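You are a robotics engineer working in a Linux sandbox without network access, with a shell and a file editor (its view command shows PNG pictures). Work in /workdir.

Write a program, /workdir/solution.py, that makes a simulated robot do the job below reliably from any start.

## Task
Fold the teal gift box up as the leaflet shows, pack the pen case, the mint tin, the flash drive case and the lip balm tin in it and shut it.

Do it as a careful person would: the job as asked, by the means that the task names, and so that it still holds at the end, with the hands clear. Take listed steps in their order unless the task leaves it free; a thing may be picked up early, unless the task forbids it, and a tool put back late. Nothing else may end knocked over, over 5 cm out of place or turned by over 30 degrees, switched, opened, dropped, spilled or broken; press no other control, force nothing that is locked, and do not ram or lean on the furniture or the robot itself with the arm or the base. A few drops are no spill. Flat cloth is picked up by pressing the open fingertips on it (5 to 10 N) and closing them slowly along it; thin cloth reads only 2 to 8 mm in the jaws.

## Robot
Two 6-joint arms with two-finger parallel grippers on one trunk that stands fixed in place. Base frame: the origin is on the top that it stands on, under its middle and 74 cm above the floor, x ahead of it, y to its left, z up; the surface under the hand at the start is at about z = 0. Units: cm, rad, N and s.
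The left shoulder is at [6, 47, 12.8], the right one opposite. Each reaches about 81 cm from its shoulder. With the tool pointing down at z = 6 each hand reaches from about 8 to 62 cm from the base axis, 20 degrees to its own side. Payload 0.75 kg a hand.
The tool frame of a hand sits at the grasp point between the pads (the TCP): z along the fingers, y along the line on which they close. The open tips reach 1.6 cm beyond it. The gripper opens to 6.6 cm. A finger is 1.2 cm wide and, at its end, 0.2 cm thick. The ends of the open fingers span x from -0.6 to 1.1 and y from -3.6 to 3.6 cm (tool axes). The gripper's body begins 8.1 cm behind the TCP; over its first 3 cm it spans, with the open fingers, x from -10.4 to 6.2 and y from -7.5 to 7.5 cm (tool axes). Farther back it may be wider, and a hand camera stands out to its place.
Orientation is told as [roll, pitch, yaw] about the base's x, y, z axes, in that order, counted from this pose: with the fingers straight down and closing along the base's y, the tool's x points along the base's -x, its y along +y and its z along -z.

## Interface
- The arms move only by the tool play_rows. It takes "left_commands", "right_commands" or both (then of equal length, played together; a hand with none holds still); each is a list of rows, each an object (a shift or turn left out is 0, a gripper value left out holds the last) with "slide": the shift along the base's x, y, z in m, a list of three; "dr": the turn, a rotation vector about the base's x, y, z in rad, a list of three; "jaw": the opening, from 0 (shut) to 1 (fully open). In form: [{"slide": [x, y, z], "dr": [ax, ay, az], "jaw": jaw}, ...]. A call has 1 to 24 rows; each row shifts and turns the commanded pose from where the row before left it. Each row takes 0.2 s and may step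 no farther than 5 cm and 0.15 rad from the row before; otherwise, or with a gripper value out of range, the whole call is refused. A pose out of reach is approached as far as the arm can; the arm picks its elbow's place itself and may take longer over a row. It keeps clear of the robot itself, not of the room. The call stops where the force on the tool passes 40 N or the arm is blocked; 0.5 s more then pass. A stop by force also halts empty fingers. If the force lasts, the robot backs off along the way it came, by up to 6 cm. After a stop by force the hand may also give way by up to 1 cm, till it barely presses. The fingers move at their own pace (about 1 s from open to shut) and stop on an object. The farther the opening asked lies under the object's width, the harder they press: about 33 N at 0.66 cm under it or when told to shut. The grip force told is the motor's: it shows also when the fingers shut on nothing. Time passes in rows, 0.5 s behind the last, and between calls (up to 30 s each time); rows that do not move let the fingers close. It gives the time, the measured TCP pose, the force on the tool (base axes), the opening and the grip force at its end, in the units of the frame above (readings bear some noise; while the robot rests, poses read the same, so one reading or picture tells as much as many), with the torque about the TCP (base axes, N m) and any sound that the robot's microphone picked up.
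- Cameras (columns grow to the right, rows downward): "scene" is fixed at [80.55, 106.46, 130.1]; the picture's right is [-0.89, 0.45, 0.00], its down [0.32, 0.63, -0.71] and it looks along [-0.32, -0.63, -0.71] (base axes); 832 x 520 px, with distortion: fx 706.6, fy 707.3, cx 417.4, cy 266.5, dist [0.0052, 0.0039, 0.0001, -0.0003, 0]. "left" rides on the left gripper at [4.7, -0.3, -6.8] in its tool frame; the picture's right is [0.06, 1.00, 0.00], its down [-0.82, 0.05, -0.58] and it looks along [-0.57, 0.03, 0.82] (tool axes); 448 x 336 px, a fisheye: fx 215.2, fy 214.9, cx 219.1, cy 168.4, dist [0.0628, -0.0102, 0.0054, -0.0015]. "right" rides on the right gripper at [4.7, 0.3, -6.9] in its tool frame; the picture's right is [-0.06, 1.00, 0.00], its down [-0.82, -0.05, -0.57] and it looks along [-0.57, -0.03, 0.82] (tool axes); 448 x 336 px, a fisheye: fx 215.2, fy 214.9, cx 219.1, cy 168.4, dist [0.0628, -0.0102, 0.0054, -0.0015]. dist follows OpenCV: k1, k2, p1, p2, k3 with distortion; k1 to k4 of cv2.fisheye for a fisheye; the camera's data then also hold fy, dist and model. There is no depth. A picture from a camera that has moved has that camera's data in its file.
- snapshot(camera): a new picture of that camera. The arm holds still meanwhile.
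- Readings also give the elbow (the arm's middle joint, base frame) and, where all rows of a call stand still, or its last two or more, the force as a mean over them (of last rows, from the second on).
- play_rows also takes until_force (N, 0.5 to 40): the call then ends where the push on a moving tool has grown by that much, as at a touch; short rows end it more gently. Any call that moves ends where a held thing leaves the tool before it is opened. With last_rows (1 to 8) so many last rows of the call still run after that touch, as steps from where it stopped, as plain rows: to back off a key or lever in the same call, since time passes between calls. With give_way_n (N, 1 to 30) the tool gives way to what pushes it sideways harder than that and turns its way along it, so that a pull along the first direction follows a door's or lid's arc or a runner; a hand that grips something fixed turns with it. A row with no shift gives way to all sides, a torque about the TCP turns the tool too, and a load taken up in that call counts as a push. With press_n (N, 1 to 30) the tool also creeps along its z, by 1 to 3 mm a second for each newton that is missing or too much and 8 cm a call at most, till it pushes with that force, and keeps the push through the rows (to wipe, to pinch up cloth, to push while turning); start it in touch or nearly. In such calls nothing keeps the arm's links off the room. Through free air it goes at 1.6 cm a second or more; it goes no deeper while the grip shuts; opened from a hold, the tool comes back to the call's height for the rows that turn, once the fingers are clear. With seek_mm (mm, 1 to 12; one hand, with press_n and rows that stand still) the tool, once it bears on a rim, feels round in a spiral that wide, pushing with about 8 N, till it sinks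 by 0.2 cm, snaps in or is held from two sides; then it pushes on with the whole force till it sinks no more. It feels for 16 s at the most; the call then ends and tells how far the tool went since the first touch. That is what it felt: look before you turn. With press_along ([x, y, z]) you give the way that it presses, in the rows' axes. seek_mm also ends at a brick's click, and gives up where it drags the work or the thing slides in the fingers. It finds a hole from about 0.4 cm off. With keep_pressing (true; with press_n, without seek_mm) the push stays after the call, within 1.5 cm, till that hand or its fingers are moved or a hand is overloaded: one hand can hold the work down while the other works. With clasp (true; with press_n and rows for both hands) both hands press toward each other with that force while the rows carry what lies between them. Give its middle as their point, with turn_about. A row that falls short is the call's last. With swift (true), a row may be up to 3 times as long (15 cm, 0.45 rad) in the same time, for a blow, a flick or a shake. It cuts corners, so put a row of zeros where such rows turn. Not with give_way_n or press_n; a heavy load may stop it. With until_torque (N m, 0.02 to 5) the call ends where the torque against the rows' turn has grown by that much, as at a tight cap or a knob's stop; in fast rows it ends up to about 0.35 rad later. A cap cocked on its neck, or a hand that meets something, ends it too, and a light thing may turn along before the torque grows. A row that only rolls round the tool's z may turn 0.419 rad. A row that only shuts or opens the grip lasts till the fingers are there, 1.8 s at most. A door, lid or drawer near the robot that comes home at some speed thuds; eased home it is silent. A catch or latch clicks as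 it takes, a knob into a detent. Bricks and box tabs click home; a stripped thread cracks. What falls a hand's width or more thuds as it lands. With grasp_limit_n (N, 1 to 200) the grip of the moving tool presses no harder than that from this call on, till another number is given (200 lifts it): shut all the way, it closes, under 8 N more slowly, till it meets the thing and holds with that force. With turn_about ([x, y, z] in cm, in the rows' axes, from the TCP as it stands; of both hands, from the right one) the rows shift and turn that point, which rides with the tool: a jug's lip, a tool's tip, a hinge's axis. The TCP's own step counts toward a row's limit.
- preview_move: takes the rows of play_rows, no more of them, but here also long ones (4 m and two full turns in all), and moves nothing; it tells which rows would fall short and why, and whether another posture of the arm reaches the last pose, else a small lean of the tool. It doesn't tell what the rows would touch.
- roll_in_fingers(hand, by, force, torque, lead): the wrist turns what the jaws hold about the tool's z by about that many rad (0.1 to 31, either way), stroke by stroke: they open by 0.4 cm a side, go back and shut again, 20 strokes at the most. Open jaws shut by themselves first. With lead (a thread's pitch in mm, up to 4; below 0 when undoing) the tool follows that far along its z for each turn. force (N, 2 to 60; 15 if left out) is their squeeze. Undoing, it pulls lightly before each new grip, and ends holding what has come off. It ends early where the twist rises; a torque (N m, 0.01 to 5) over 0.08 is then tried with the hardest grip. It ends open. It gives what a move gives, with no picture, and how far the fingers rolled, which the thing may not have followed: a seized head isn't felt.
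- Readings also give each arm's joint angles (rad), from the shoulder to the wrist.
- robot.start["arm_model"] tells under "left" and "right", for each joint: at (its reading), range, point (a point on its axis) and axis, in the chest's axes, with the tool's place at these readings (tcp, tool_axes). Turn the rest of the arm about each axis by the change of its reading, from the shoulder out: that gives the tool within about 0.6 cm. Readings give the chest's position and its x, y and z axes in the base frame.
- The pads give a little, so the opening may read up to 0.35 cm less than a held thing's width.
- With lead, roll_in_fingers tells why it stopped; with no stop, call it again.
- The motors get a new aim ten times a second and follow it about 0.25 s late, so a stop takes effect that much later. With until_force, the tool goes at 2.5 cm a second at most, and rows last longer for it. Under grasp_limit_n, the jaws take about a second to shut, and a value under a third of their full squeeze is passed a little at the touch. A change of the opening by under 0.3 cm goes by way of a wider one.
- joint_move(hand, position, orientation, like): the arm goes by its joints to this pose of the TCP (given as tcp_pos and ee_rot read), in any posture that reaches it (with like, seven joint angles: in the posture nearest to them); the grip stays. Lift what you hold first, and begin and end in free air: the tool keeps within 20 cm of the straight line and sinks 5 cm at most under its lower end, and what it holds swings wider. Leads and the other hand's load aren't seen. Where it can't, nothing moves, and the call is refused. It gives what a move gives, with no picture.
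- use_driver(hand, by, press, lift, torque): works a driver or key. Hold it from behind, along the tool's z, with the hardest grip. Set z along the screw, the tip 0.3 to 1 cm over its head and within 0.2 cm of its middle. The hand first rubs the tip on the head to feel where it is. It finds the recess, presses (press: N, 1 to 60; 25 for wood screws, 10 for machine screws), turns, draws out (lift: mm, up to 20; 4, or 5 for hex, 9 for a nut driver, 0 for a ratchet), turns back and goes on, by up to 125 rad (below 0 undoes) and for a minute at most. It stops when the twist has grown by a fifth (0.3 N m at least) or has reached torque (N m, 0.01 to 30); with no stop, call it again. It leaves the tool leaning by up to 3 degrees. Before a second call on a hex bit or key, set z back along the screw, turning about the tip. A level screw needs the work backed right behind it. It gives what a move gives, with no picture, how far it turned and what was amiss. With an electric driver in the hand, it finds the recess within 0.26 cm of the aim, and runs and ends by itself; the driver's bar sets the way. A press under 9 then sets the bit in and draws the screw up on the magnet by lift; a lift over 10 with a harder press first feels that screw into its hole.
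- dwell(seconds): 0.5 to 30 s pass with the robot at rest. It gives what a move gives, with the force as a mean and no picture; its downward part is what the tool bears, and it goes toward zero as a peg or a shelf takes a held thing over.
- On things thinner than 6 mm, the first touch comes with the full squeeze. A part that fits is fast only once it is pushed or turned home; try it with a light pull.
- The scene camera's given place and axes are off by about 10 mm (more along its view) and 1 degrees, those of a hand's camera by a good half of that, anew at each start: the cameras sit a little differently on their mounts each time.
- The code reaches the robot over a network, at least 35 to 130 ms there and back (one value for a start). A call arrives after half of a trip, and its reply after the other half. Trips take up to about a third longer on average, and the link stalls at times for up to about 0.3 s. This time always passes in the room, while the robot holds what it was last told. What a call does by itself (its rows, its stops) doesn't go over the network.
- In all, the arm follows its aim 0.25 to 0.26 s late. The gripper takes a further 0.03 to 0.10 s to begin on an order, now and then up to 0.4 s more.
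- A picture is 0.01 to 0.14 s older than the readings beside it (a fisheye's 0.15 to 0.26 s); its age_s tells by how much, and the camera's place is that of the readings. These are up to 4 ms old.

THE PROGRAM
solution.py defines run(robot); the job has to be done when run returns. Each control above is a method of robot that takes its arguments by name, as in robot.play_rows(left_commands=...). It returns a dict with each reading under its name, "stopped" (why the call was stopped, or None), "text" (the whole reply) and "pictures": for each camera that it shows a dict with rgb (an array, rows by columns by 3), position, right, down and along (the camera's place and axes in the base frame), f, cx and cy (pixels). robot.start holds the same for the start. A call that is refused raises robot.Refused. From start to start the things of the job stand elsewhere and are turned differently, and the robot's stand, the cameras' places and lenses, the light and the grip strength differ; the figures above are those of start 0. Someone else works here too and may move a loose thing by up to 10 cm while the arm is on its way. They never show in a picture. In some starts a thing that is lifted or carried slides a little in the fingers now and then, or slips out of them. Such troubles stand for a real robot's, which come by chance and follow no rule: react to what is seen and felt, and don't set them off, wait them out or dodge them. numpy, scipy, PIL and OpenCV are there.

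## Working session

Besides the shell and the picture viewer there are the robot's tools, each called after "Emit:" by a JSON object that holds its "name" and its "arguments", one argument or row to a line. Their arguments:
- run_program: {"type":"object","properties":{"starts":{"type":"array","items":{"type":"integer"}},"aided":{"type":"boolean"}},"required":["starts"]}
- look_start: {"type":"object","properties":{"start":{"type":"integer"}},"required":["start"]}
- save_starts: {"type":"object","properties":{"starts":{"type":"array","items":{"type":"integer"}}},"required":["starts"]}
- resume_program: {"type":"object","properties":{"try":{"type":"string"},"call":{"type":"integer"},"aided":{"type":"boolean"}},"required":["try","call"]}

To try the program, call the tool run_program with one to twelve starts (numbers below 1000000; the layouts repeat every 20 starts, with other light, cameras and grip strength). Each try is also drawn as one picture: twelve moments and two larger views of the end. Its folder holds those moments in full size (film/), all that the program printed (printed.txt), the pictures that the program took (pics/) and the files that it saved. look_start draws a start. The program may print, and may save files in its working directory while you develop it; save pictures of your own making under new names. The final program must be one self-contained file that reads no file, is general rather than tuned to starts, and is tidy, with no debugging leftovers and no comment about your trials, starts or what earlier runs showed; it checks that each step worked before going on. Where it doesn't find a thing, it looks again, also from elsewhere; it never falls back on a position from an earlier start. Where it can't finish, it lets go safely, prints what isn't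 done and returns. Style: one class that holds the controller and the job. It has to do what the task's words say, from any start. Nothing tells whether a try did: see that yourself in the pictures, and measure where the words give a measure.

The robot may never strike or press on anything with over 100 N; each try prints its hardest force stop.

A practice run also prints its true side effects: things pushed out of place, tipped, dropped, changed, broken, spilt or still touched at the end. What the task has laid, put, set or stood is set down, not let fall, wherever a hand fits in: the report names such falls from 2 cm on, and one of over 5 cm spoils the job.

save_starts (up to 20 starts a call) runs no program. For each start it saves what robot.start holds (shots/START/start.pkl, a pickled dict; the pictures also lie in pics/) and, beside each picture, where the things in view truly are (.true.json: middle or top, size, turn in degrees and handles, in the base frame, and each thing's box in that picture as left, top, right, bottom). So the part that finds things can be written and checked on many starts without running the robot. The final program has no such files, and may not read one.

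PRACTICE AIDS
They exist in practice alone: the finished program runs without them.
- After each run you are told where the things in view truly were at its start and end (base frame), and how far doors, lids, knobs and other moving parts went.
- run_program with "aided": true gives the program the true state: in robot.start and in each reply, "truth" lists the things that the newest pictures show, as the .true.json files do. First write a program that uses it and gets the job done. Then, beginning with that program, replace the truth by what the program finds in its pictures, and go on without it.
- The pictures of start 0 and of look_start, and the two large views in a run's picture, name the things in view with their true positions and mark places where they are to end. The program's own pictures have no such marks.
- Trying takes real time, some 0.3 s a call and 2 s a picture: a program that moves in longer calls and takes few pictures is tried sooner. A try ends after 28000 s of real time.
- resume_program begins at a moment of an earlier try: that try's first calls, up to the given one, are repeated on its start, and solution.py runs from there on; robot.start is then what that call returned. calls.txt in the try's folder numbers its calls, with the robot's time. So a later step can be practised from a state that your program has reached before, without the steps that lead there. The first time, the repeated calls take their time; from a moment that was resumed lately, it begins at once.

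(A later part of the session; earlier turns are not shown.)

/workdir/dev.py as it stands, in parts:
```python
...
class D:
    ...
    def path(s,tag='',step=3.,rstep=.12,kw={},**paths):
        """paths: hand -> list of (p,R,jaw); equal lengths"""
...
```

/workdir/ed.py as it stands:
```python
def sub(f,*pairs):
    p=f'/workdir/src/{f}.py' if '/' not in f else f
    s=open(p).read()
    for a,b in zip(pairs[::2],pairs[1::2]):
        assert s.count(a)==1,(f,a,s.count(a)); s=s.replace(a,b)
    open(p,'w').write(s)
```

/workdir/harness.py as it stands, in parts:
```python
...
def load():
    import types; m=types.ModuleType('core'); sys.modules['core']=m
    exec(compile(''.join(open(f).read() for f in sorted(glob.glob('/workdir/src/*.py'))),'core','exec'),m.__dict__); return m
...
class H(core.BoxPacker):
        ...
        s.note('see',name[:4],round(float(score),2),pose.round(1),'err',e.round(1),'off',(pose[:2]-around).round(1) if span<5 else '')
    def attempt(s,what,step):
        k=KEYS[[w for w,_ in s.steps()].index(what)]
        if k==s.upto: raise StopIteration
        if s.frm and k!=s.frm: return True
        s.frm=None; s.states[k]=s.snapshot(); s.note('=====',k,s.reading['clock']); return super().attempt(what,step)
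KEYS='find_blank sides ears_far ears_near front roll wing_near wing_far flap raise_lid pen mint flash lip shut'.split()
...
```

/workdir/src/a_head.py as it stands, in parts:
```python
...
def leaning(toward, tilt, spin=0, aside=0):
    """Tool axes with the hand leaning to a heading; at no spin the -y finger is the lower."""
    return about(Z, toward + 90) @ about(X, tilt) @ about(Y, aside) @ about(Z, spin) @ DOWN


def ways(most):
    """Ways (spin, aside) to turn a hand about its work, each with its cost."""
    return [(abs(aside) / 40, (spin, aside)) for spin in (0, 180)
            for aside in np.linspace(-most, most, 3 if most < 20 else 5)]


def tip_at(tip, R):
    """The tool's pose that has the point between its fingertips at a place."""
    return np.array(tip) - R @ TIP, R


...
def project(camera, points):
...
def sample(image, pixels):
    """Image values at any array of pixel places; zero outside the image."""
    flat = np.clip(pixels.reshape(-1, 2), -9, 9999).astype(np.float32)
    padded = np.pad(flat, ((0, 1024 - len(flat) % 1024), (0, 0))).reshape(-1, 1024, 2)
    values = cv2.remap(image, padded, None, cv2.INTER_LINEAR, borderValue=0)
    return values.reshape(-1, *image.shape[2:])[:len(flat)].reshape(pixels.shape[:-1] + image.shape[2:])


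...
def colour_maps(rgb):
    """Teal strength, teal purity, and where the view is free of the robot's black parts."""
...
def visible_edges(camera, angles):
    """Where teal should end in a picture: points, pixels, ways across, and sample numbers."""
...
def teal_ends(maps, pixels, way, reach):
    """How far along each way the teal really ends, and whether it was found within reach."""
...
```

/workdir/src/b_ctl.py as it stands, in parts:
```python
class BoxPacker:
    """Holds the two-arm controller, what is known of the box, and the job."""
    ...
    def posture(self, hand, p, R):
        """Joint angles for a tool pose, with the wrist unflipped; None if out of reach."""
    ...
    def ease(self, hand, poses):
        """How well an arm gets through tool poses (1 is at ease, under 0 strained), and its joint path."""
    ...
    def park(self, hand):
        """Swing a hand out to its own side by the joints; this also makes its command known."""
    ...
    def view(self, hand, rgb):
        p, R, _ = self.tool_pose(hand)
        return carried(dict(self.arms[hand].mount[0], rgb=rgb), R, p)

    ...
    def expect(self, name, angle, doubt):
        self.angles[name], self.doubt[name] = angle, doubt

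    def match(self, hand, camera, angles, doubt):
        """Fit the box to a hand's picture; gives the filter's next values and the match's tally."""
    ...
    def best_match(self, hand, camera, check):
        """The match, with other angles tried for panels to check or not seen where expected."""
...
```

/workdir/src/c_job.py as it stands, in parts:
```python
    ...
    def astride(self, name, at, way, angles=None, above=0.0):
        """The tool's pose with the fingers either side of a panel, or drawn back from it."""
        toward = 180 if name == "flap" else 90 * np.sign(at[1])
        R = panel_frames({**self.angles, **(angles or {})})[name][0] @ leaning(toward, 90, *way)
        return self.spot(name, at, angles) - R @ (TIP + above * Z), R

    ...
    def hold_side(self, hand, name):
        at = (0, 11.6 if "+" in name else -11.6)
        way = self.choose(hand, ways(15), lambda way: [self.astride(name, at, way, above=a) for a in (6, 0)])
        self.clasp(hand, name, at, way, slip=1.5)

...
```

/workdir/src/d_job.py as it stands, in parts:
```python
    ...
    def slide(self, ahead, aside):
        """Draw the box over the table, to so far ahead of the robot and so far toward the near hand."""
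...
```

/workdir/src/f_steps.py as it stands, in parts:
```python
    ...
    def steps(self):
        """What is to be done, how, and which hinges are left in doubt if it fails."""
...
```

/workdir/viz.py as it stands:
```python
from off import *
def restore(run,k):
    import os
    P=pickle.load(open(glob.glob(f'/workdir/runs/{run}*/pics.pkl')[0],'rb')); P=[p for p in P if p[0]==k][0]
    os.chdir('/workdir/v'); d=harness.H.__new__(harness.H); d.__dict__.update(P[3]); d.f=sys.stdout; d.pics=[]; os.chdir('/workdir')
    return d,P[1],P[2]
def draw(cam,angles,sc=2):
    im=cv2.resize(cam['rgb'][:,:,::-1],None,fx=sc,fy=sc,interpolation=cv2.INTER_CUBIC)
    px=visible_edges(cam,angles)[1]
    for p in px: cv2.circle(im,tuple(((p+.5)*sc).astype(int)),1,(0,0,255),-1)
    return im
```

Emit:
{"name": "run_program", "arguments": {
  "starts": [2,10],
  "aided": true
}}

```text
start 2: the program crashed; ended at 0 s after 0 calls; force stops 0; side effects: none; picture: runs/061_start2/film.png
truly, at the start (base frame, cm): teal gift box middle [20.0, -17.0, 0.2], turned 90.0 degrees; pen case middle [20.3, 19.2, 1.4], turned -103.0 degrees; teal gift box inside top [19.8, -17.0, 0.3], turned 90.0 degrees; mint tin middle [13.9, 25.0, 1.3], turned -103.0 degrees; flash drive case middle [12.0, 16.6, 1.4], turned -103.0 degrees; lip balm tin middle [5.5, 22.5, 1.4], turned -103.0 degrees; teal gift box right front ear middle [29.7, -5.0, 0.2], turned to -0.0 degrees (shut 90.0, open 0.0); teal gift box inner wall middle [34.8, -17.0, 0.2], turned to 0.0 degrees (shut 90.0, open 0.0); teal gift box wall top middle [32.2, -17.0, 0.2], turned to -0.0 degrees (shut 90.0, open 0.0); teal gift box front wall middle [29.5, -17.0, 0.2], turned to -0.0 degrees (shut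 90.0, open 0.0); teal gift box right side middle [20.0, -5.0, 0.2], turned to 0.0 degrees (shut 90.0, open 0.0); teal gift box left front ear middle [29.7, -29.0, 0.2], turned to -0.0 degrees (shut 90.0, open 0.0); teal gift box right back ear middle [10.5, -5.0, 0.2], turned to 0.0 degrees (shut 90.0, open 0.0); teal gift box back wall middle [10.4, -17.0, 0.2], turned to -0.0 degrees (shut 90.0, open 0.0); teal gift box left side middle [20.0, -29.0, 0.2], turned to 0.0 degrees (shut 90.0, open 0.0); gift tray middle [12.5, 20.9, 0.6], turned -103.0 degrees
truly, at the end (base frame, cm): teal gift box middle [20.0, -17.0, 0.2], turned 90.0 degrees; pen case middle [20.3, 19.2, 1.4], turned -103.0 degrees; teal gift box inside top [19.8, -17.0, 0.3], turned 90.0 degrees; mint tin middle [13.9, 25.0, 1.3], turned -103.0 degrees; flash drive case middle [12.0, 16.6, 1.4], turned -103.0 degrees; lip balm tin middle [5.5, 22.5, 1.4], turned -103.0 degrees; teal gift box right front ear middle [29.7, -5.0, 0.2], turned to -0.0 degrees (shut 90.0, open 0.0); teal gift box inner wall middle [34.8, -17.0, 0.2], turned to 0.0 degrees (shut 90.0, open 0.0); teal gift box wall top middle [32.2, -17.0, 0.2], turned to -0.0 degrees (shut 90.0, open 0.0); teal gift box front wall middle [29.5, -17.0, 0.2], turned to -0.0 degrees (shut 90.0, open 0.0); teal gift box right side middle [20.0, -5.0, 0.2], turned to 0.0 degrees (shut 90.0, open 0.0); teal gift box left front ear middle [29.7, -29.0, 0.2], turned to -0.0 degrees (shut 90.0, open 0.0); teal gift box right back ear middle [10.5, -5.0, 0.2], turned to 0.0 degrees (shut 90.0, open 0.0); teal gift box back wall middle [10.4, -17.0, 0.2], turned to -0.0 degrees (shut 90.0, open 0.0); teal gift box left side middle [20.0, -29.0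, 0.2], turned to 0.0 degrees (shut 90.0, open 0.0); gift tray middle [12.5, 20.9, 0.6], turned -103.0 degrees
truly, parts that move: teal gift box right front ear turns from 90 (shut) to 0 (open) degrees: -0 at the start, -0 to -0 on the way, -0 at the end; teal gift box inner wall turns from 90 (shut) to 0 (open) degrees: 0 at the start, 0 to 0 on the way, 0 at the end; teal gift box wall top turns from 90 (shut) to 0 (open) degrees: -0 at the start, -0 to -0 on the way, -0 at the end; teal gift box front wall turns from 90 (shut) to 0 (open) degrees: -0 at the start, -0 to -0 on the way, -0 at the end; teal gift box right side turns from 90 (shut) to 0 (open) degrees: 0 at the start, 0 to 0 on the way, 0 at the end; teal gift box left front ear turns from 90 (shut) to 0 (open) degrees: -0 at the start, -0 to -0 on the way, -0 at the end; teal gift box right back ear turns from 90 (shut) to 0 (open) degrees: 0 at the start, 0 to 0 on the way, 0 at the end; teal gift box back wall turns from 90 (shut) to 0 (open) degrees: -0 at the start, -0 to -0 on the way, -0 at the end
Traceback (most recent call last):
  File "solution.py", line 3, in run
    def run(robot): harness.go(robot)
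                    ~~~~~~~~~~^^^^^^^
  File "/workdir/harness.py", line 71, in go
    try: d.work(); d.note('===== end',d.reading['clock'])
         ~~~~~~^^
  File "core", line 1513, in work
TypeError: H.attempt() takes 3 positional arguments but 4 were given

start 10: the program crashed; ended at 0 s after 0 calls; force stops 0; side effects: none; picture: runs/061_start10/film.png
truly, at the start (base frame, cm): teal gift box middle [30.0, -17.0, 0.2], turned 90.0 degrees; pen case middle [26.4, 20.5, 1.4], turned 82.0 degrees; teal gift box inside top [29.8, -17.0, 0.3], turned 90.0 degrees; mint tin middle [33.2, 15.2, 1.3], turned 82.0 degrees; flash drive case middle [34.5, 23.7, 1.4], turned 82.0 degrees; lip balm tin middle [41.5, 18.3, 1.4], turned 82.0 degrees; teal gift box right side middle [30.0, -5.0, 0.2], turned to 0.0 degrees (shut 90.0, open 0.0); teal gift box right front ear middle [39.7, -5.0, 0.2], turned to -0.0 degrees (shut 90.0, open 0.0); teal gift box front wall middle [39.5, -17.0, 0.2], turned to -0.0 degrees (shut 90.0, open 0.0); teal gift box wall top middle [42.2, -17.0, 0.2], turned to -0.0 degrees (shut 90.0, open 0.0); gift tray middle [34.3, 19.3, 0.6], turned 82.0 degrees; teal gift box inner wall middle [44.8, -17.0, 0.2], turned to 0.0 degrees (shut 90.0, open 0.0); teal gift box right back ear middle [20.5, -5.0, 0.2], turned to 0.0 degrees (shut 90.0, open 0.0); teal gift box back wall middle [20.4, -17.0, 0.2], turned to -0.0 degrees (shut 90.0, open 0.0); teal gift box left side middle [30.0, -29.0, 0.2], turned to 0.0 degrees (shut 90.0, open 0.0); teal gift box left front ear middle [39.7, -29.0, 0.2], turned to -0.0 degrees (shut 90.0, open 0.0)
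truly, at the end (base frame, cm): teal gift box middle [30.0, -17.0, 0.2], turned 90.0 degrees; pen case middle [26.4, 20.5, 1.4], turned 82.0 degrees; teal gift box inside top [29.8, -17.0, 0.3], turned 90.0 degrees; mint tin middle [33.2, 15.2, 1.3], turned 82.0 degrees; flash drive case middle [34.5, 23.7, 1.4], turned 82.0 degrees; lip balm tin middle [41.5, 18.3, 1.4], turned 82.0 degrees; teal gift box right side middle [30.0, -5.0, 0.2], turned to 0.0 degrees (shut 90.0, open 0.0); teal gift box right front ear middle [39.7, -5.0, 0.2], turned to -0.0 degrees (shut 90.0, open 0.0); teal gift box front wall middle [39.5, -17.0, 0.2], turned to -0.0 degrees (shut 90.0, open 0.0); teal gift box wall top middle [42.2, -17.0, 0.2], turned to -0.0 degrees (shut 90.0, open 0.0); gift tray middle [34.3, 19.3, 0.6], turned 82.0 degrees; teal gift box inner wall middle [44.8, -17.0, 0.2], turned to 0.0 degrees (shut 90.0, open 0.0); teal gift box right back ear middle [20.5, -5.0, 0.2], turned to 0.0 degrees (shut 90.0, open 0.0); teal gift box back wall middle [20.4, -17.0, 0.2], turned to -0.0 degrees (shut 90.0, open 0.0); teal gift box left side middle [30.0, -29.0, 0.2], turned to 0.0 degrees (shut 90.0, open 0.0); teal gift box left front ear middle [39.7, -29.0, 0.2], turned to -0.0 degrees (shut 90.0, open 0.0)
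truly, parts that move: teal gift box right side turns from 90 (shut) to 0 (open) degrees: 0 at the start, 0 to 0 on the way, 0 at the end; teal gift box right front ear turns from 90 (shut) to 0 (open) degrees: -0 at the start, -0 to -0 on the way, -0 at the end; teal gift box front wall turns from 90 (shut) to 0 (open) degrees: -0 at the start, -0 to -0 on the way, -0 at the end; teal gift box wall top turns from 90 (shut) to 0 (open) degrees: -0 at the start, -0 to -0 on the way, -0 at the end; teal gift box inner wall turns from 90 (shut) to 0 (open) degrees: 0 at the start, 0 to 0 on the way, 0 at the end; teal gift box right back ear turns from 90 (shut) to 0 (open) degrees: 0 at the start, 0 to 0 on the way, 0 at the end; teal gift box back wall turns from 90 (shut) to 0 (open) degrees: -0 at the start, -0 to -0 on the way, -0 at the end; teal gift box left side turns from 90 (shut) to 0 (open) degrees: 0 at the start, 0 to 0 on the way, 0 at the end
Traceback (most recent call last):
  File "solution.py", line 3, in run
    def run(robot): harness.go(robot)
                    ~~~~~~~~~~^^^^^^^
  File "/workdir/harness.py", line 71, in go
    try: d.work(); d.note('===== end',d.reading['clock'])
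         ~~~~~~^^
  File "core", line 1513, in work
TypeError: H.attempt() takes 3 positional arguments but 4 were given
```

```bash
cd /workdir; ./Q 2
```

```text
## runs/061_start10: 
                    ~~~~~~~~~~^^^^^^^
  File "/workdir/harness.py", line 71, in go
    try: d.work(); d.note('===== end',d.reading['clock'])
         ~~~~~~^^
  File "core", line 1513, in work
TypeError: H.attempt() takes 3 positional arguments but 4 were given
## runs/061_start2: 
                    ~~~~~~~~~~^^^^^^^
  File "/workdir/harness.py", line 71, in go
    try: d.work(); d.note('===== end',d.reading['clock'])
         ~~~~~~^^
  File "core", line 1513, in work
TypeError: H.attempt() takes 3 positional arguments but 4 were given
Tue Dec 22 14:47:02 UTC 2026
```

```bash
cd /workdir; python3 - <<'E'
from ed import sub
sub('/workdir/harness.py','def attempt(s,what,step):','def attempt(s,what,step,hinges):','[w for w,_ in s.steps()]','[w[0] for w in s.steps()]','super().attempt(what,step)','super().attempt(what,step,hinges)')
E
rm -rf runs/061_*; cat src/*.py > v/all.py; python3 -m pyflakes v/all.py; python3 -c "import harness"; du -sh runs; df -h /workdir | tail -1
```

```text
1.5G	runs
/dev/vda        252G  3.0G   79G   4% /
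python3.13: No module named pyflakes
```

Emit:
{"name": "run_program", "arguments": {
  "starts": [2,10],
  "aided": true
}}

```text
start 2: the program ran to its end; ended at 469 s after 272 calls; force stops 1, the hardest at 40 N; side effects: none; picture: runs/062_start2/film.png
truly, at the start (base frame, cm): teal gift box middle [20.0, -17.0, 0.2], turned 90.0 degrees; pen case middle [20.3, 19.2, 1.4], turned -103.0 degrees; teal gift box inside top [19.8, -17.0, 0.3], turned 90.0 degrees; mint tin middle [13.9, 25.0, 1.3], turned -103.0 degrees; flash drive case middle [12.0, 16.6, 1.4], turned -103.0 degrees; lip balm tin middle [5.5, 22.5, 1.4], turned -103.0 degrees; teal gift box right front ear middle [29.7, -5.0, 0.2], turned to -0.0 degrees (shut 90.0, open 0.0); teal gift box inner wall middle [34.8, -17.0, 0.2], turned to 0.0 degrees (shut 90.0, open 0.0); teal gift box wall top middle [32.2, -17.0, 0.2], turned to -0.0 degrees (shut 90.0, open 0.0); teal gift box front wall middle [29.5, -17.0, 0.2], turned to -0.0 degrees (shut 90.0, open 0.0); teal gift box right side middle [20.0, -5.0, 0.2], turned to 0.0 degrees (shut 90.0, open 0.0); teal gift box left front ear middle [29.7, -29.0, 0.2], turned to -0.0 degrees (shut 90.0, open 0.0); teal gift box right back ear middle [10.5, -5.0, 0.2], turned to 0.0 degrees (shut 90.0, open 0.0); teal gift box back wall middle [10.4, -17.0, 0.2], turned to -0.0 degrees (shut 90.0, open 0.0); teal gift box left side middle [20.0, -29.0, 0.2], turned to 0.0 degrees (shut 90.0, open 0.0); gift tray middle [12.5, 20.9, 0.6], turned -103.0 degrees
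truly, at the end (base frame, cm): teal gift box middle [19.6, -17.8, 0.2], turned 95.0 degrees; pen case middle [20.3, 19.2, 1.4], turned -103.0 degrees; teal gift box inside top [19.4, -17.8, 0.3], turned 95.0 degrees; mint tin middle [13.9, 25.0, 1.3], turned -103.0 degrees; flash drive case middle [12.0, 16.6, 1.4], turned -103.0 degrees; lip balm tin middle [5.5, 22.5, 1.4], turned -103.0 degrees; teal gift box left front ear middle [30.3, -27.2, 2.4], turned to -0.0 degrees (shut 90.0, open 0.0); teal gift box left side middle [20.6, -28.1, 2.4], turned to 72.6 degrees (shut 90.0, open 0.0); teal gift box left back ear middle [11.2, -29.0, 2.4], turned to 0.0 degrees (shut 90.0, open 0.0); teal gift box front wall middle [29.1, -16.9, 0.2], turned to 0.3 degrees (shut 90.0, open 0.0); teal gift box wall top middle [31.8, -16.7, 0.2], turned to -0.0 degrees (shut 90.0, open 0.0); teal gift box inner wall middle [34.4, -16.4, 0.2], turned to 0.0 degrees (shut 90.0, open 0.0); gift tray middle [12.5, 20.9, 0.6], turned -103.0 degrees; teal gift box left lid wing middle [1.9, -30.5, 0.2], turned to 0.2 degrees (shut 90.0, open 0.0); teal gift box back wall middle [10.1, -18.7, 0.2], turned to -0.1 degrees (shut 90.0, open 0.0); teal gift box right back ear middle [12.2, -11.6, 2.4], turned to 91.3 degrees (shut 90.0, open 0.0)
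truly, parts that move: teal gift box right front ear turns from 90 (shut) to 0 (open) degrees: -0 at the start, -69.5 to 0.3 on the way, -14.2 at the end; teal gift box inner wall turns from 90 (shut) to 0 (open) degrees: 0 at the start, 0 to 0 on the way, 0 at the end; teal gift box wall top turns from 90 (shut) to 0 (open) degrees: -0 at the start, -0 to -0 on the way, -0 at the end; teal gift box front wall turns from 90 (shut) to 0 (open) degrees: -0 at the start, -0 to 1 on the way, 0.3 at the end; teal gift box right side turns from 90 (shut) to 0 (open) degrees: 0 at the start, 0 to 160 on the way, 92.1 at the end; teal gift box left front ear turns from 90 (shut) to 0 (open) degrees: -0 at the start, -0 to -0 on the way, -0 at the end; teal gift box right back ear turns from 90 (shut) to 0 (open) degrees: 0 at the start, -69.9 to 157.8 on the way, 91.3 at the end; teal gift box back wall turns from 90 (shut) to 0 (open) degrees: -0 at the start, -0.6 to 0.4 on the way, -0.1 at the end
Trying to turn in the far ears: the left hand cannot reach its work.
Trying to turn in the far ears: the left hand missed the front ear+.
Trying to turn in the far ears: a move ended early (stopped in row 11 (left hand): the force on the tool passed its limit at 40 N (the readings are from after the stop); the commanded pose is now the measured one).
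Trying to turn in the far ears: the left hand cannot reach its work.
Not done: turn in the far ears; turn in the near ears; raise the front wall; roll the front wall in; fold the lid's near wing; fold the lid's far wing; fold the lid's flap; raise the back wall; pack the pen case; pack the mint tin; pack the flash drive case; pack the lip balm tin; shut the box.

start 10: the program ran to its end; ended at 335 s after 199 calls; force stops 0; side effects: none; picture: runs/062_start10/film.png
truly, at the start (base frame, cm): teal gift box middle [30.0, -17.0, 0.2], turned 90.0 degrees; pen case middle [26.4, 20.5, 1.4], turned 82.0 degrees; teal gift box inside top [29.8, -17.0, 0.3], turned 90.0 degrees; mint tin middle [33.2, 15.2, 1.3], turned 82.0 degrees; flash drive case middle [34.5, 23.7, 1.4], turned 82.0 degrees; lip balm tin middle [41.5, 18.3, 1.4], turned 82.0 degrees; teal gift box right side middle [30.0, -5.0, 0.2], turned to 0.0 degrees (shut 90.0, open 0.0); teal gift box right front ear middle [39.7, -5.0, 0.2], turned to -0.0 degrees (shut 90.0, open 0.0); teal gift box front wall middle [39.5, -17.0, 0.2], turned to -0.0 degrees (shut 90.0, open 0.0); teal gift box wall top middle [42.2, -17.0, 0.2], turned to -0.0 degrees (shut 90.0, open 0.0); gift tray middle [34.3, 19.3, 0.6], turned 82.0 degrees; teal gift box inner wall middle [44.8, -17.0, 0.2], turned to 0.0 degrees (shut 90.0, open 0.0); teal gift box right back ear middle [20.5, -5.0, 0.2], turned to 0.0 degrees (shut 90.0, open 0.0); teal gift box back wall middle [20.4, -17.0, 0.2], turned to -0.0 degrees (shut 90.0, open 0.0); teal gift box left side middle [30.0, -29.0, 0.2], turned to 0.0 degrees (shut 90.0, open 0.0); teal gift box left front ear middle [39.7, -29.0, 0.2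], turned to -0.0 degrees (shut 90.0, open 0.0)
truly, at the end (base frame, cm): teal gift box middle [30.2, -15.4, 0.2], turned 93.0 degrees; pen case middle [26.4, 20.5, 1.4], turned 82.0 degrees; teal gift box inside top [30.1, -15.4, 0.3], turned 93.0 degrees; mint tin middle [33.2, 15.2, 1.3], turned 82.0 degrees; flash drive case middle [34.5, 23.7, 1.4], turned 82.0 degrees; lip balm tin middle [41.5, 18.3, 1.4], turned 82.0 degrees; teal gift box left side middle [30.7, -25.7, 2.4], turned to 73.0 degrees (shut 90.0, open 0.0); teal gift box left back ear middle [21.3, -26.1, 2.4], turned to 0.0 degrees (shut 90.0, open 0.0); teal gift box left front ear middle [40.5, -25.2, 2.4], turned to -0.2 degrees (shut 90.0, open 0.0); teal gift box left lid wing middle [12.0, -27.2, 0.2], turned to 0.2 degrees (shut 90.0, open 0.0); gift tray middle [34.3, 19.3, 0.6], turned 82.0 degrees; teal gift box back wall middle [20.7, -15.8, 0.2], turned to -0.0 degrees (shut 90.0, open 0.0); teal gift box front wall middle [39.8, -14.9, 0.2], turned to 0.2 degrees (shut 90.0, open 0.0); teal gift box wall top middle [42.4, -14.8, 0.2], turned to -0.0 degrees (shut 90.0, open 0.0); teal gift box inner wall middle [45.1, -14.6, 0.2], turned to -0.0 degrees (shut 90.0, open 0.0); teal gift box lid middle [11.7, -16.3, 0.2], turned to 0.0 degrees (shut 90.0, open 0.0)
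truly, parts that move: teal gift box right side turns from 90 (shut) to 0 (open) degrees: 0 at the start, 0 to 149 on the way, 88.4 at the end; teal gift box right front ear turns from 90 (shut) to 0 (open) degrees: -0 at the start, -29.8 to 0.3 on the way, -12.5 at the end; teal gift box front wall turns from 90 (shut) to 0 (open) degrees: -0 at the start, -0 to 0.8 on the way, 0.2 at the end; teal gift box wall top turns from 90 (shut) to 0 (open) degrees: -0 at the start, -0 to -0 on the way, -0 at the end; teal gift box inner wall turns from 90 (shut) to 0 (open) degrees: 0 at the start, 0 to 0 on the way, -0 at the end; teal gift box right back ear turns from 90 (shut) to 0 (open) degrees: 0 at the start, -30.4 to 152.5 on the way, 89.4 at the end; teal gift box back wall turns from 90 (shut) to 0 (open) degrees: -0 at the start, -0.6 to 0.2 on the way, -0 at the end; teal gift box left side turns from 90 (shut) to 0 (open) degrees: 0 at the start, 0 to 131.6 on the way, 73 at the end
Trying to turn in the far ears: the left hand cannot reach its work.
Trying to turn in the far ears: the left hand cannot reach its work.
Trying to turn in the far ears: the left hand cannot reach its work.
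Trying to turn in the far ears: the left hand cannot reach its work.
Not done: turn in the far ears; turn in the near ears; raise the front wall; roll the front wall in; fold the lid's near wing; fold the lid's far wing; fold the lid's flap; raise the back wall; pack the pen case; pack the mint tin; pack the flash drive case; pack the lip balm tin; shut the box.
```

```bash
cd /workdir; ./Q 2
```

```text
## runs/062_start10: find_blank@0/0 sides@15/17 ears_far@76/164 end@198/334 
110 TROUBLE the left hand cannot reach its work
134 TROUBLE the left hand cannot reach its work
158 TROUBLE the left hand cannot reach its work
182 TROUBLE the left hand cannot reach its work
199 final {'s+': 88, 'fe+': -12, 'front': 0, 'top': 0, 'inner': 0, 'be+': 89, 'back': 0, 's-': 73, 'fe-': 0, 'be-': 0, 'w-': 0, 'lid': 0, 'w+': 0}
## runs/062_start2: find_blank@0/0 sides@15/17 ears_far@126/249 end@271/468 
160 TROUBLE the left hand cannot reach its work
201 TROUBLE the left hand missed the front ear+
230 look l BAD 171/292 d [-0.04  0.59 -0.06] fe+=16~10(-14) ['s+', 'back', 'w+', 'be+', 'lid']
231   TXT ['stopped in row 11 (left hand): the force on the tool passed its limit at 40 N (the readings are from after the stop); the commanded pose is now the measured one']
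231 TROUBLE a move ended early (stopped in row 11 (left hand): the force on the tool passed its limit at 40 N (the readings are from after the stop); the commanded pose is now the measured o
255 TROUBLE the left hand cannot reach its work
272 final {'fe+': -14, 'inner': 0, 'top': 0, 'front': 0, 's+': 92, 'fe-': 0, 'be+': 91, 'back': 0, 's-': 73, 'be-': 0, 'w-': 0, 'w+': 0, 'lid': 0}
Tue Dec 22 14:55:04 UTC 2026
```

```bash
cd /workdir; cat off.py; cat > v/top.py <<'E'
import sys; sys.path.insert(0,'/workdir')
import harness,pickle,numpy as np,cv2
c=harness.core
ims=[]
for n in (2,8,10,13,16,17):
    st=pickle.load(open(f'shots/{n}/start.pkl','rb')); cam=st['pictures']['scene']
    cam=dict(cam,position=np.array(cam['position']))
    xs=np.arange(58,-22,-0.2); ys=np.arange(50,-50,-0.2)
    P=np.stack([*np.meshgrid(xs,ys,indexing='ij'),np.zeros((len(xs),len(ys)))],-1)
    im=c.sample(cam['rgb'],c.project(cam,P)).copy()
    for x in range(-20,60,10):
        for y in range(-40,50,10): cv2.circle(im,(int((50-y)*5),int((58-x)*5)),3 if (x,y)==(0,0) else 1,(255,0,0),-1)
    cv2.putText(im,str(n),(5,20),0,0.7,(255,255,0),2); ims.append(im)
cv2.imwrite('v/m.png',np.vstack([np.hstack(ims[:3]),np.hstack(ims[3:])])[:,:,::-1])
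E
python3 v/top.py
```

```text
import sys,pickle,glob,numpy as np
import harness
from core import *
class R_: start=None
def load(run,step):
    import os; os.chdir('/workdir/v'); d=harness.H(R_(),(run,step)); os.chdir('/workdir'); return d
```

View /workdir/v/m.png

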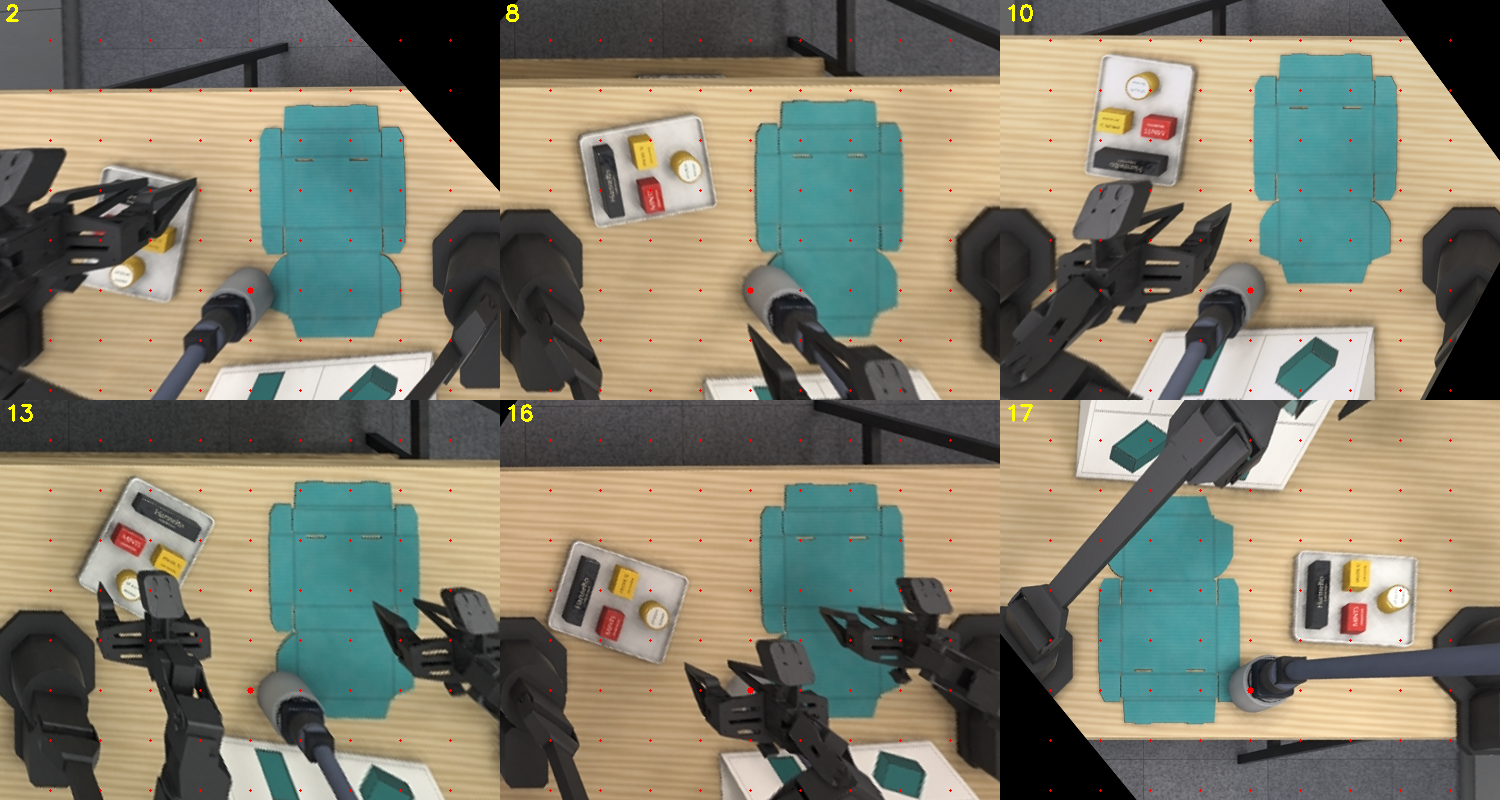

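```bash
cd /workdir; cat > v/reach.py <<'E'
import sys; sys.path.insert(0,'/workdir')
from off import *
d=load('062_start10','ears_far')
d.state[3:]=0; d.state[2]=0
far0=d.arms['left'].q.copy(); 
for h in d.arms: d.arms[h].q=d.posture(h,*tip_at((0,40 if h=='left' else -20,30),leaning(0,0)))
def best(h,opts,f): 
    r=max((d.ease(h,f(o))[0]-c,o) for c,o in opts); return f'{r[0]:5.2f}'
for x in (21.5,26.5,31.5):
  for y in (-7,-9,-11,-13,-15):
    d.state[:2]=x,y; o=[]
    for h,s in (('left','+'),('right','-')):
        d.angles.update({'side+':90,'side-':90})
        for e in('back','front'):
            name=f'{e} ear{s}'; hinge=PANELS[name][1][0]; at=(hinge+3.7*np.sign(hinge),12.6 if s=='+' else -12.6)
            o.append(best(h,ways(24),lambda way:[d.astride(name,at,way,above=6)]+[d.astride(name,at,way,{name:a}) for a in np.linspace(-12,158,5)]))
        at=(0,11.6 if s=='+' else -11.6); d.angles['side'+s]=73 if s=='-' else 90
        o.append(best(h,ways(15),lambda way:[d.astride('side'+s,at,way,above=a) for a in (6,0)]))
    print(x,y,o)
E
python3 v/reach.py; S=sides ./L 1 | head -60
```

```text
21.5 -7 ['-0.34', ' 1.00', ' 1.00', ' 1.00', ' 1.00', ' 1.00']
21.5 -9 ['-0.60', ' 0.86', ' 1.00', ' 1.00', ' 1.00', ' 1.00']
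21.5 -11 ['-0.41', ' 0.70', ' 1.00', ' 1.00', ' 1.00', ' 1.00']
21.5 -13 [' 0.11', ' 0.49', ' 1.00', ' 1.00', ' 1.00', ' 1.00']
21.5 -15 [' 0.11', ' 0.15', ' 0.81', ' 1.00', ' 1.00', ' 1.00']
26.5 -7 [' 0.70', ' 0.77', ' 1.00', ' 1.00', ' 1.00', ' 1.00']
26.5 -9 [' 0.70', ' 0.70', ' 1.00', ' 1.00', ' 1.00', ' 1.00']
26.5 -11 [' 0.70', ' 0.44', ' 1.00', ' 1.00', ' 1.00', ' 1.00']
26.5 -13 [' 0.70', ' 0.10', ' 0.85', ' 1.00', ' 1.00', ' 1.00']
26.5 -15 [' 0.48', '-0.84', ' 0.56', ' 1.00', ' 1.00', ' 1.00']
31.5 -7 [' 1.00', ' 0.57', ' 1.00', ' 1.00', ' 1.00', ' 1.00']
31.5 -9 [' 1.00', ' 0.30', ' 1.00', ' 1.00', ' 1.00', ' 1.00']
31.5 -11 [' 0.80', '-0.11', ' 0.81', ' 1.00', ' 1.00', ' 1.00']
31.5 -13 [' 0.52', '-9.00', ' 0.62', ' 1.00', ' 1.00', ' 1.00']
31.5 -15 [' 0.19', '-9.00', ' 0.34', ' 1.00', ' 1.00', ' 1.00']
## runs/062_start2
15 ===== sides 17.7
18 choose 1.0 ((0, -9.65), 0, 0)
21 look r  119/129 d [0.02 0.09 0.08]  
25 touch right 0.23 [-3.  -1.1 18.1]
26 P [ 0. -0.  0.] [-1.  0. 22.] 5.89 
27 G [-0.  -0.4 -0.1] [-0. -4. 19.] 4.56 box[20.0, -17.3, 0.2, 90.0, 0]
28 R [-0.  -0.2 -0.1] [ -2. -14.  23.] 4.37 
29 wait box[20.2, -16.5, 0.2, 89.0, 0]
30 fold_up  s-=26 box[20.2, -16.4, 0.2, 90.0, 0]
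33 look r  94/107 d [ 0.02 -0.54  0.04] s-=28~2(26) 
37 fold_up  s-=129
37 crease [-0.2  0.3  0.1] [-2. -1. 11.] 0.18 
38 wait s-=131
39 fold_up  s-=75 box[20.5, -15.5, 0.2, 90.0, 0]
42 choose 0.57 ((3, 9.65), 180, 0)
45 look r  120/124 d [-0.29 -0.98  0.39]  
49 touch right 0.26 [-0.7  0.3  9. ]
50 P [ 0. -0. -0.] [-0. -1. 14.] 5.83 
51 G [-0.   0.  -0.1] [ 3.  8. 14.] 4.46 
52 R [-0.4 -1.  -1.7] [-1.  2.  5.] 0.03 
56 look r  100/112 d [0.76 0.64 0.06]  
61 touch right 0.06 [-2.4 -3.1  6.8]
62 P [ 0. -0. -0.] [ 0.  2. 15.] 5.82 
63 G [ 0.   0.1 -0. ] [ 0.  2. 12.] 4.71 
64 R [-0.4 -1.  -1.7] [1. 1. 5.] 0.0 
68 look r  101/110 d [0.41 0.52 0.06]  
74 touch right -0.02 [-0.8 -0.6 12.3]
75 P [-0.  0. -0.] [ 1.  3. 17.] 5.75 
76 G [-0. -0. -0.] [-0. -1. 12.] 5.12 
77 R [-0.4 -1.1 -1.8] [0. 1. 5.] 0.02 
78 fold_up  box[19.6, -17.2, 0.2, 93.0, 0]
81 look r  104/114 d [0.45 0.28 0.06] s+=-0~2(0) 
86 touch right 0.07 [ 0.1 -0.3  9.4]
87 P [ 0.  0. -0.] [ 2.  3. 15.] 5.83 
88 G [ 0.  -0.1  0. ] [ 3.  6. 16.] 4.87 box[19.7, -16.9, 0.2, 93.0, 0]
89 R [-0.4 -1.  -1.7] [-0. -0.  4.] 0.0 
93 look r  108/115 d [0.44 0.57 0.06] s+=-0~2(0) 
98 touch right 0.07 [-0.9 -0.4  8.5]
99 P [ 0.  0. -0.] [ 1.  3. 16.] 5.81 
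100 G [ 0. -0. -0.] [ 1.  1. 14.] 4.92 box[19.5, -17.6, 0.2, 95.0, 0]
101 R [-0.3 -1.  -1.7] [2. 3. 4.] 0.04 
102 fold_up  box[19.4, -18.4, 0.2, 95.0, 0]
105 look r  106/114 d [0.37 0.45 0.05] s+=1~2(2) 
110 touch right 0.05 [-0.2  1.3 14.5]
111 P [ 0. -0. -0.] [-0. -1. 17.] 5.74 
112 G [ 0. -0. -0.] [ 1. -0. 15.] 4.69 box[19.4, -18.2, 0.2, 96.0, 0]
113 R [-0.1 -0.2 -0. ] [-3.  0. 22.] 4.41 
115 fold_up  s+=27
118 look r  88/99 d [0.36 0.71 0.01] s+=29~2(27) 
121 fold_up  box[19.6, -19.0, 0.2, 97.0, 0]
122 crease [-0. -0. -0.] [-1. -2. 12.] 0.19 
123 wait s+=132
124 fold_up  front=1 s+=75 box[19.5, -19.1, 0.2, 96.0, 0]
126 ===== ears_far 249.3
127 choose 1.0 (0, np.float64(0.0))
130 look r  93/108 d [-0.08 -0.68  0.01]  
132 clasp side- [-0.   0.1 -0.2] [-0. -1.  5.] 0.18 s-=74 box[19.4, -18.3, 0.2, 96.0, 0]
133 choose 1.0 (30, 0, 0)
137 look l  172/228 d [-0.7   0.44 -0.  ] s+=76~2(75) ['s+', 'be+']
```

```bash
cd /workdir; grep look runs/062_start2/log.txt | tail -22 | cut -c1-150; cat > v/ov.py <<'E'
import sys; sys.path.insert(0,'/workdir')
from viz import *
ims=[]
for k in sys.argv[2:]:
    d,h,cam=restore(sys.argv[1],int(k))
    f=core.BoxPacker.best_match(d,h,cam,()) if False else harness.core.BoxPacker.best_match(d,h,cam,())
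    d.state=f.state; c2=d.view(h,cam['rgb'])
    im=cv2.resize(cam['rgb'][:,:,::-1],None,fx=1.5,fy=1.5,interpolation=cv2.INTER_CUBIC)
    pts,px,way,idx,_=visible_edges(c2,f.angles); off,found=teal_ends(colour_maps(cam['rgb']),px,way,2.5)
    for p,o,g in zip(px,off,found): cv2.circle(im,tuple(((p+.5)*1.5).astype(int)),1,(0,255,0) if g and abs(o)<1.5 else (0,0,255),-1)
    cv2.putText(im,f'{k} {f.tally[0]}/{f.tally[1]}',(5,18),0,.6,(0,255,255),2); ims.append(im)
while len(ims)%2: ims.append(ims[0]*0)
cv2.imwrite('v/m.png',np.vstack([np.hstack(ims[i:i+2]) for i in range(0,len(ims),2)]))
E
python3 v/ov.py 062_start2 137 230
```

```text
56 look r  100/112 d [0.76 0.64 0.06]  
68 look r  101/110 d [0.41 0.52 0.06]  
81 look r  104/114 d [0.45 0.28 0.06] s+=-0~2(0) 
93 look r  108/115 d [0.44 0.57 0.06] s+=-0~2(0) 
105 look r  106/114 d [0.37 0.45 0.05] s+=1~2(2) 
118 look r  88/99 d [0.36 0.71 0.01] s+=29~2(27) 
130 look r  93/108 d [-0.08 -0.68  0.01]  
137 look l  172/228 d [-0.7   0.44 -0.  ] s+=76~2(75) ['s+', 'be+']
152 look l  115/124 d [ 0.38 -0.24 -0.17] fe+=-12~8(-34) be+=-12~8(-34) 
176 look r  133/147 d [-1.27 -0.55  0.09] s+=89~3(88) fe+=-12~10(-34) be+=86~2(86) 
178 look l  226/266 d [0.09 0.68 0.  ] s+=88~2(88) fe+=-3~2(-34) ['fe+']
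182 look r  132/140 d [ 0.12  0.2  -0.07] fe+=-3~2(-34) 
188 look l  267/304 d [ 0.11 -0.28  0.13] fe+=-3~2(-34) ['fe+']
199 look l  96/106 d [-0.11 -0.28  0.13] fe+=-3~2(-34) 
217 look r  142/160 d [-0.98 -0.01  0.05] s+=27~4(82) fe+=7~10(-14) be+=93~8(91) 
219 look l  236/262 d [ 0.02  0.38 -0.04] s+=81~2(82) fe+=16~10(-14) be+=92~2(91) 
223 look r  119/147 d [-0.01 -0.14 -0.  ] fe+=16~10(-14) ['front']
230 look l BAD 171/292 d [-0.04  0.59 -0.06] fe+=16~10(-14) ['s+', 'back', 'w+', 'be+', 'lid']
230 look l  178/294 d [-1.06  0.1  -0.06] fe+=16~10(-14) ['w+', 's+', 'back', 'be+']
247 look r  180/248 d [-0.94 -0.34  0.05] s+=92~3(92) fe+=15~10(-14) s-=72~3(74) ['fe-', 's-']
249 look l  265/276 d [0.12 0.35 0.03] s+=91~2(92) fe+=-14~2(-14) be+=92~2(91) 
253 look r  130/155 d [ 0.33  0.21 -0.08]  
```

View /workdir/v/m.png

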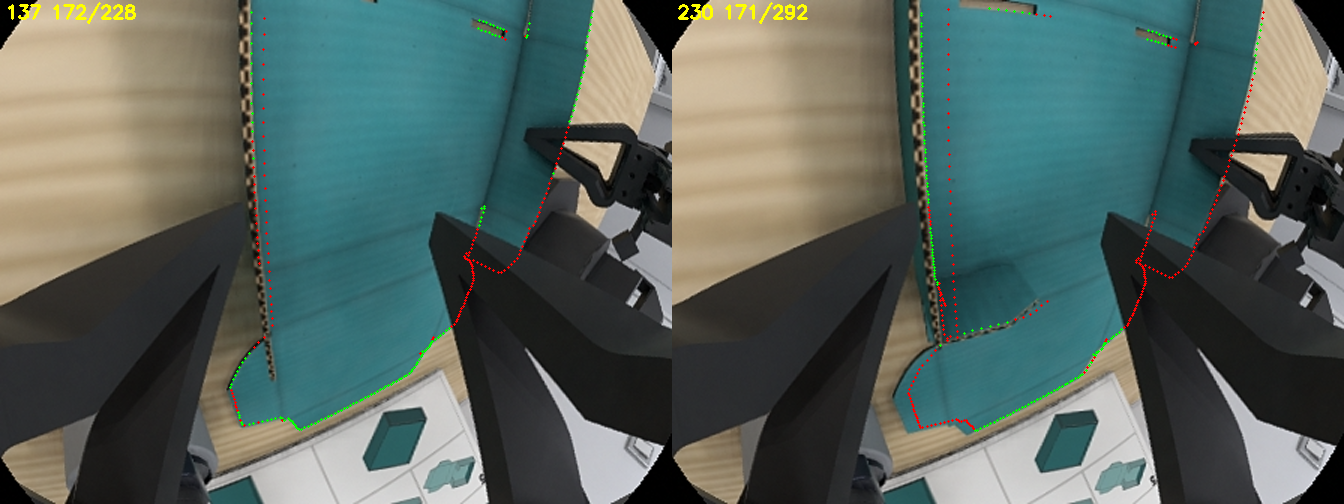

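```bash
cd /workdir; for r in 062_start2 062_start10; do awk '/===== ears_far/{p=1} p' runs/$r/log.txt | head -32 | cut -c1-140; done; awk '/===== ears_far/{p=1} p' runs/047_start0/log.txt | grep -E "over|rest|look" | head -24 | cut -c1-140
```

```text
126 ===== ears_far 249.3
127 choose 1.0 (0, np.float64(0.0))
130 look r  93/108 d [-0.08 -0.68  0.01]  
132 clasp side- [-0.   0.1 -0.2] [-0. -1.  5.] 0.18 s-=74 box[19.4, -18.3, 0.2, 96.0, 0]
133 choose 1.0 (30, 0, 0)
137 look l  172/228 d [-0.7   0.44 -0.  ] s+=76~2(75) ['s+', 'be+']
138 press_over l e[ 0.1  0.4 -0.1] F[-4 19  3] fe+=-2 s+=138 be+=-2
139 ears l e[0.1 0.5 0.1] F[-5 25 11] fe+=-6 s+=141 be+=-6
140 wait fe+=-18 s+=145 be+=-19
140 over [ 0.1  0.4 -0.1] [-2. 16.  9.] 5.04 
141 ears l e[0.2 0.5 0.1] F[-4 24 12] fe+=-21 s+=147 be+=-21
142 wait fe+=-30 s+=149 be+=-31
142 over [0.1 0.4 0. ] [-1. 18. 10.] 5.1 
143 ears l e[0.2 0.5 0.2] F[-4 24 12] fe+=-32 s+=150 be+=-33
144 wait fe+=-46 s+=153 be+=-47
144 over [0.2 0.4 0. ] [-2. 18. 11.] 5.09 
145 ears l e[0.2 0.5 0.2] F[-4 21 12] fe+=-51 s+=155 be+=-51
146 wait fe+=-70 s+=160 be+=-70
146 over [ 0.2  0.3 -0. ] [-1. 17.  9.] 5.1 
147 press_over  fe+=-34 s+=94 be+=-34
148 press_over l e[ 0.3  0.1 -0.4] F[-1  1 -5] 
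148 rest [ 0.3  0.1 -0.4] [-1.  1. -5.] 5.01 
149 choose -0.16 (0, np.float64(-12.0))
150 clasp l e[-0.2 -0.2  1.1] F[-1  6 -2] 
152 look l  115/124 d [ 0.38 -0.24 -0.17] fe+=-12~8(-34) be+=-12~8(-34) 
153 clasp l e[ 0.4 -0.1 -0.6] F[1 0 2] 
154 clasp back ear+ [ 0.3 -0.1 -0.8] [ 1. -3.  6.] 0.16 s+=91 be+=-12
156 fold_ear l e[-1.   0.  -0.4] F[-3 14 -2] s+=84 be+=147 box[19.2, -18.4, 0.3, 97.0, 1]
156 ear [-1.   0.  -0.4] [-2. 14. -2.] 0.33 
157 wait 
158 fold_ear l e[-0.4  0.4 -0.4] F[-4 14 -4] s+=88 be+=89 s-=75
160 let_go l e[ 0.   0.2 -0.8] F[ 1  1 -4] be+=86 s-=74 box[19.2, -18.4, 0.2, 97.0, 0]
76 ===== ears_far 164.2
77 choose 1.0 (0, np.float64(0.0))
80 look r  114/131 d [-0.46 -0.26  0.11]  ['top', 'inner', 'front']
82 clasp side- [ 0.1 -0.   0. ] [ 1. -2.  5.] 0.19 box[30.4, -17.0, 0.2, 92.0, 0]
83 choose 1.0 (30, 0, 0)
87 look l  182/192 d [-0.03 -0.08 -0.09]  
88 press_over l e[0.  0.1 0.1] F[-6 12  0] s+=132
89 ears l e[0.  0.2 0.2] F[-6 14  7] s+=138 fe+=-2 be+=-2
90 wait s+=140 fe+=-7 be+=-7
90 over [0.  0.2 0.1] [-2. 10.  6.] 4.99 
91 ears l e[0.  0.3 0.3] F[-7 18 11] s+=141 fe+=-9 be+=-9
92 wait s+=144 fe+=-16 be+=-17
92 over [-0.   0.2  0.2] [-4. 13. 10.] 4.99 
93 ears l e[-0.   0.3  0.4] F[-6 17 11] fe+=-18 be+=-18
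94 wait s+=147 fe+=-24 be+=-24
94 over [0.  0.2 0.3] [-4. 14. 10.] 5.04 
95 ears l e[0.  0.3 0.5] F[-6 16 13] s+=148 fe+=-26 be+=-26
96 wait s+=149 fe+=-30 be+=-30
96 over [0.  0.3 0.5] [-6. 15. 12.] 5.05 
97 press_over  s+=88 fe+=-12 be+=-13
98 rest [ 0.1  0.1 -0.2] [-2.  2. -5.] 4.98 
99 choose -0.21 (0, np.float64(-12.0))
100 clasp l e[ 0.1 -0.1  0.6] F[  4 -11   2] 
102 look l  113/124 d [-0.12  0.08 -0.15]  
103 clasp l e[-0.   0.  -0.3] F[  5 -15   1] 
104 clasp back ear+ [-0.1  0.  -0.3] [  4. -13.  -0.] 0.2 s+=90
106 fold_ear l e[-0.3 -0.1 -0.1] F[-5 14 -1] s+=88 be+=152 box[30.4, -16.9, 0.2, 92.0, 1]
106 ear [-0.3 -0.1 -0.1] [-5. 14. -1.] 0.26 
107 wait 
108 fold_ear  be+=91
110 let_go  be+=89 box[30.4, -16.9, 0.2, 92.0, 0]
110 rest [-0.   0.  -0.2] [-1.  2. -4.] 2.19 
81 look r  105/120 d [-0.12 -0.59  0.11] s+=87~4(74) 
86 press_over  box[30.2, -12.3, 0.2, 91.0, 0]
88 look l  175/196 d [-0.11 -0.12 -0.1 ]  ['s+']
91 over [0.1 0.3 0. ] [-3.  9.  7.] 4.99 
93 over [0.1 0.3 0.1] [-3. 11.  9.] 5.01 
95 over [0.1 0.4 0.2] [-6. 14. 11.] 5.05 
97 over [0.1 0.3 0.4] [-5. 14. 12.] 5.05 
99 press_over l e[-0.1  0.2 -0.4] F[ 0  0 -4] 
99 rest [-0.1  0.2 -0.4] [-0.  0. -4.] 5.0 
103 look l  104/117 d [-0.12  0.05 -0.19]  
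111 rest [ 0.1  0.1 -0.3] [-1.  1. -5.] 2.2 
115 look l  95/104 d [ 0.25 -0.47  0.19] fe+=-12~2(-13) 
123 rest [ 0.3  0.1 -0.2] [ 5. -9.  0.] 2.16 
129 look l  140/212 d [-0.61  0.38 -0.02] fe+=92~2(88) be+=90~4(91) s-=79~6(71) ['s+']
135 look r  109/116 d [0.28 0.03 0.  ]  
138 over [ 0.1 -0.2  0.1] [ 1. -1.  8.] 4.94 
140 over [ 0.1 -0.2  0.2] [-6. -6. 11.] 4.97 
142 over [ 0.1 -0.3  0.3] [-4. -7. 13.] 4.98 
144 over [ 0.1 -0.2  0.4] [ -6. -10.  15.] 4.97 
146 rest [-0.1  0.1 -0.2] [ 1.  1. -3.] 4.97 
151 look r  116/124 d [-0.25 -0.14  0.01] be+=91~2(91) 
159 rest [-0.  -0.  -0.1] [ 0.  1. -4.] 2.16 
163 look r  109/120 d [-0.06  0.33 -0.02]  ['s-']
171 rest [-0.1  0.  -0. ] [-0.  1. -4.] 2.17 
```

```bash
cd /workdir; python3 - <<'E'
from ed import sub
sub('d_job','''        self.hold_side(holder, "side" + other)
''','''        if sign == "+":
            ahead = max(24.5, self.first_place[0] + 1.5)
            self.slide(ahead, 20.3 - 0.36 * ahead)
        self.hold_side(holder, "side" + other)
''',
'''        near = self.near
        self.park(self.far)
        if self.angles["inner"] < 65:''','''        near = self.near
        self.slide(self.first_place[0] + 4.5, 16)
        if self.angles["inner"] < 65:''')
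sub('c_job','self.expect(ear, self.angles[ear] - 12, 8)','self.expect(ear, self.angles[ear] - 18, 10)',
'self.fly(hand, p + R @ TIP, R, 3.5, 9)','self.fly(hand, p + R @ TIP, R, 4.4, 9)')
sub('b_ctl','''                tries = [self.match(hand, camera, {**found.angles, name: a}, {**self.doubt, name: 8})
                         for a in range(5, 100, 22)]
''','''                tries = [self.match(hand, camera, {**found.angles, name: a}, {**self.doubt, name: 8})
                         for a in range(-39 if "ear" in name else 5, 100, 22)]
''',
'''        self.angles, self.doubt = found.angles, found.doubt
''','''        for name in set(NAMES) - found.astray:
            self.expect(name, found.angles[name], found.doubt[name])
''')
E
python3 -c "import harness"
```

```text
(no output)
```

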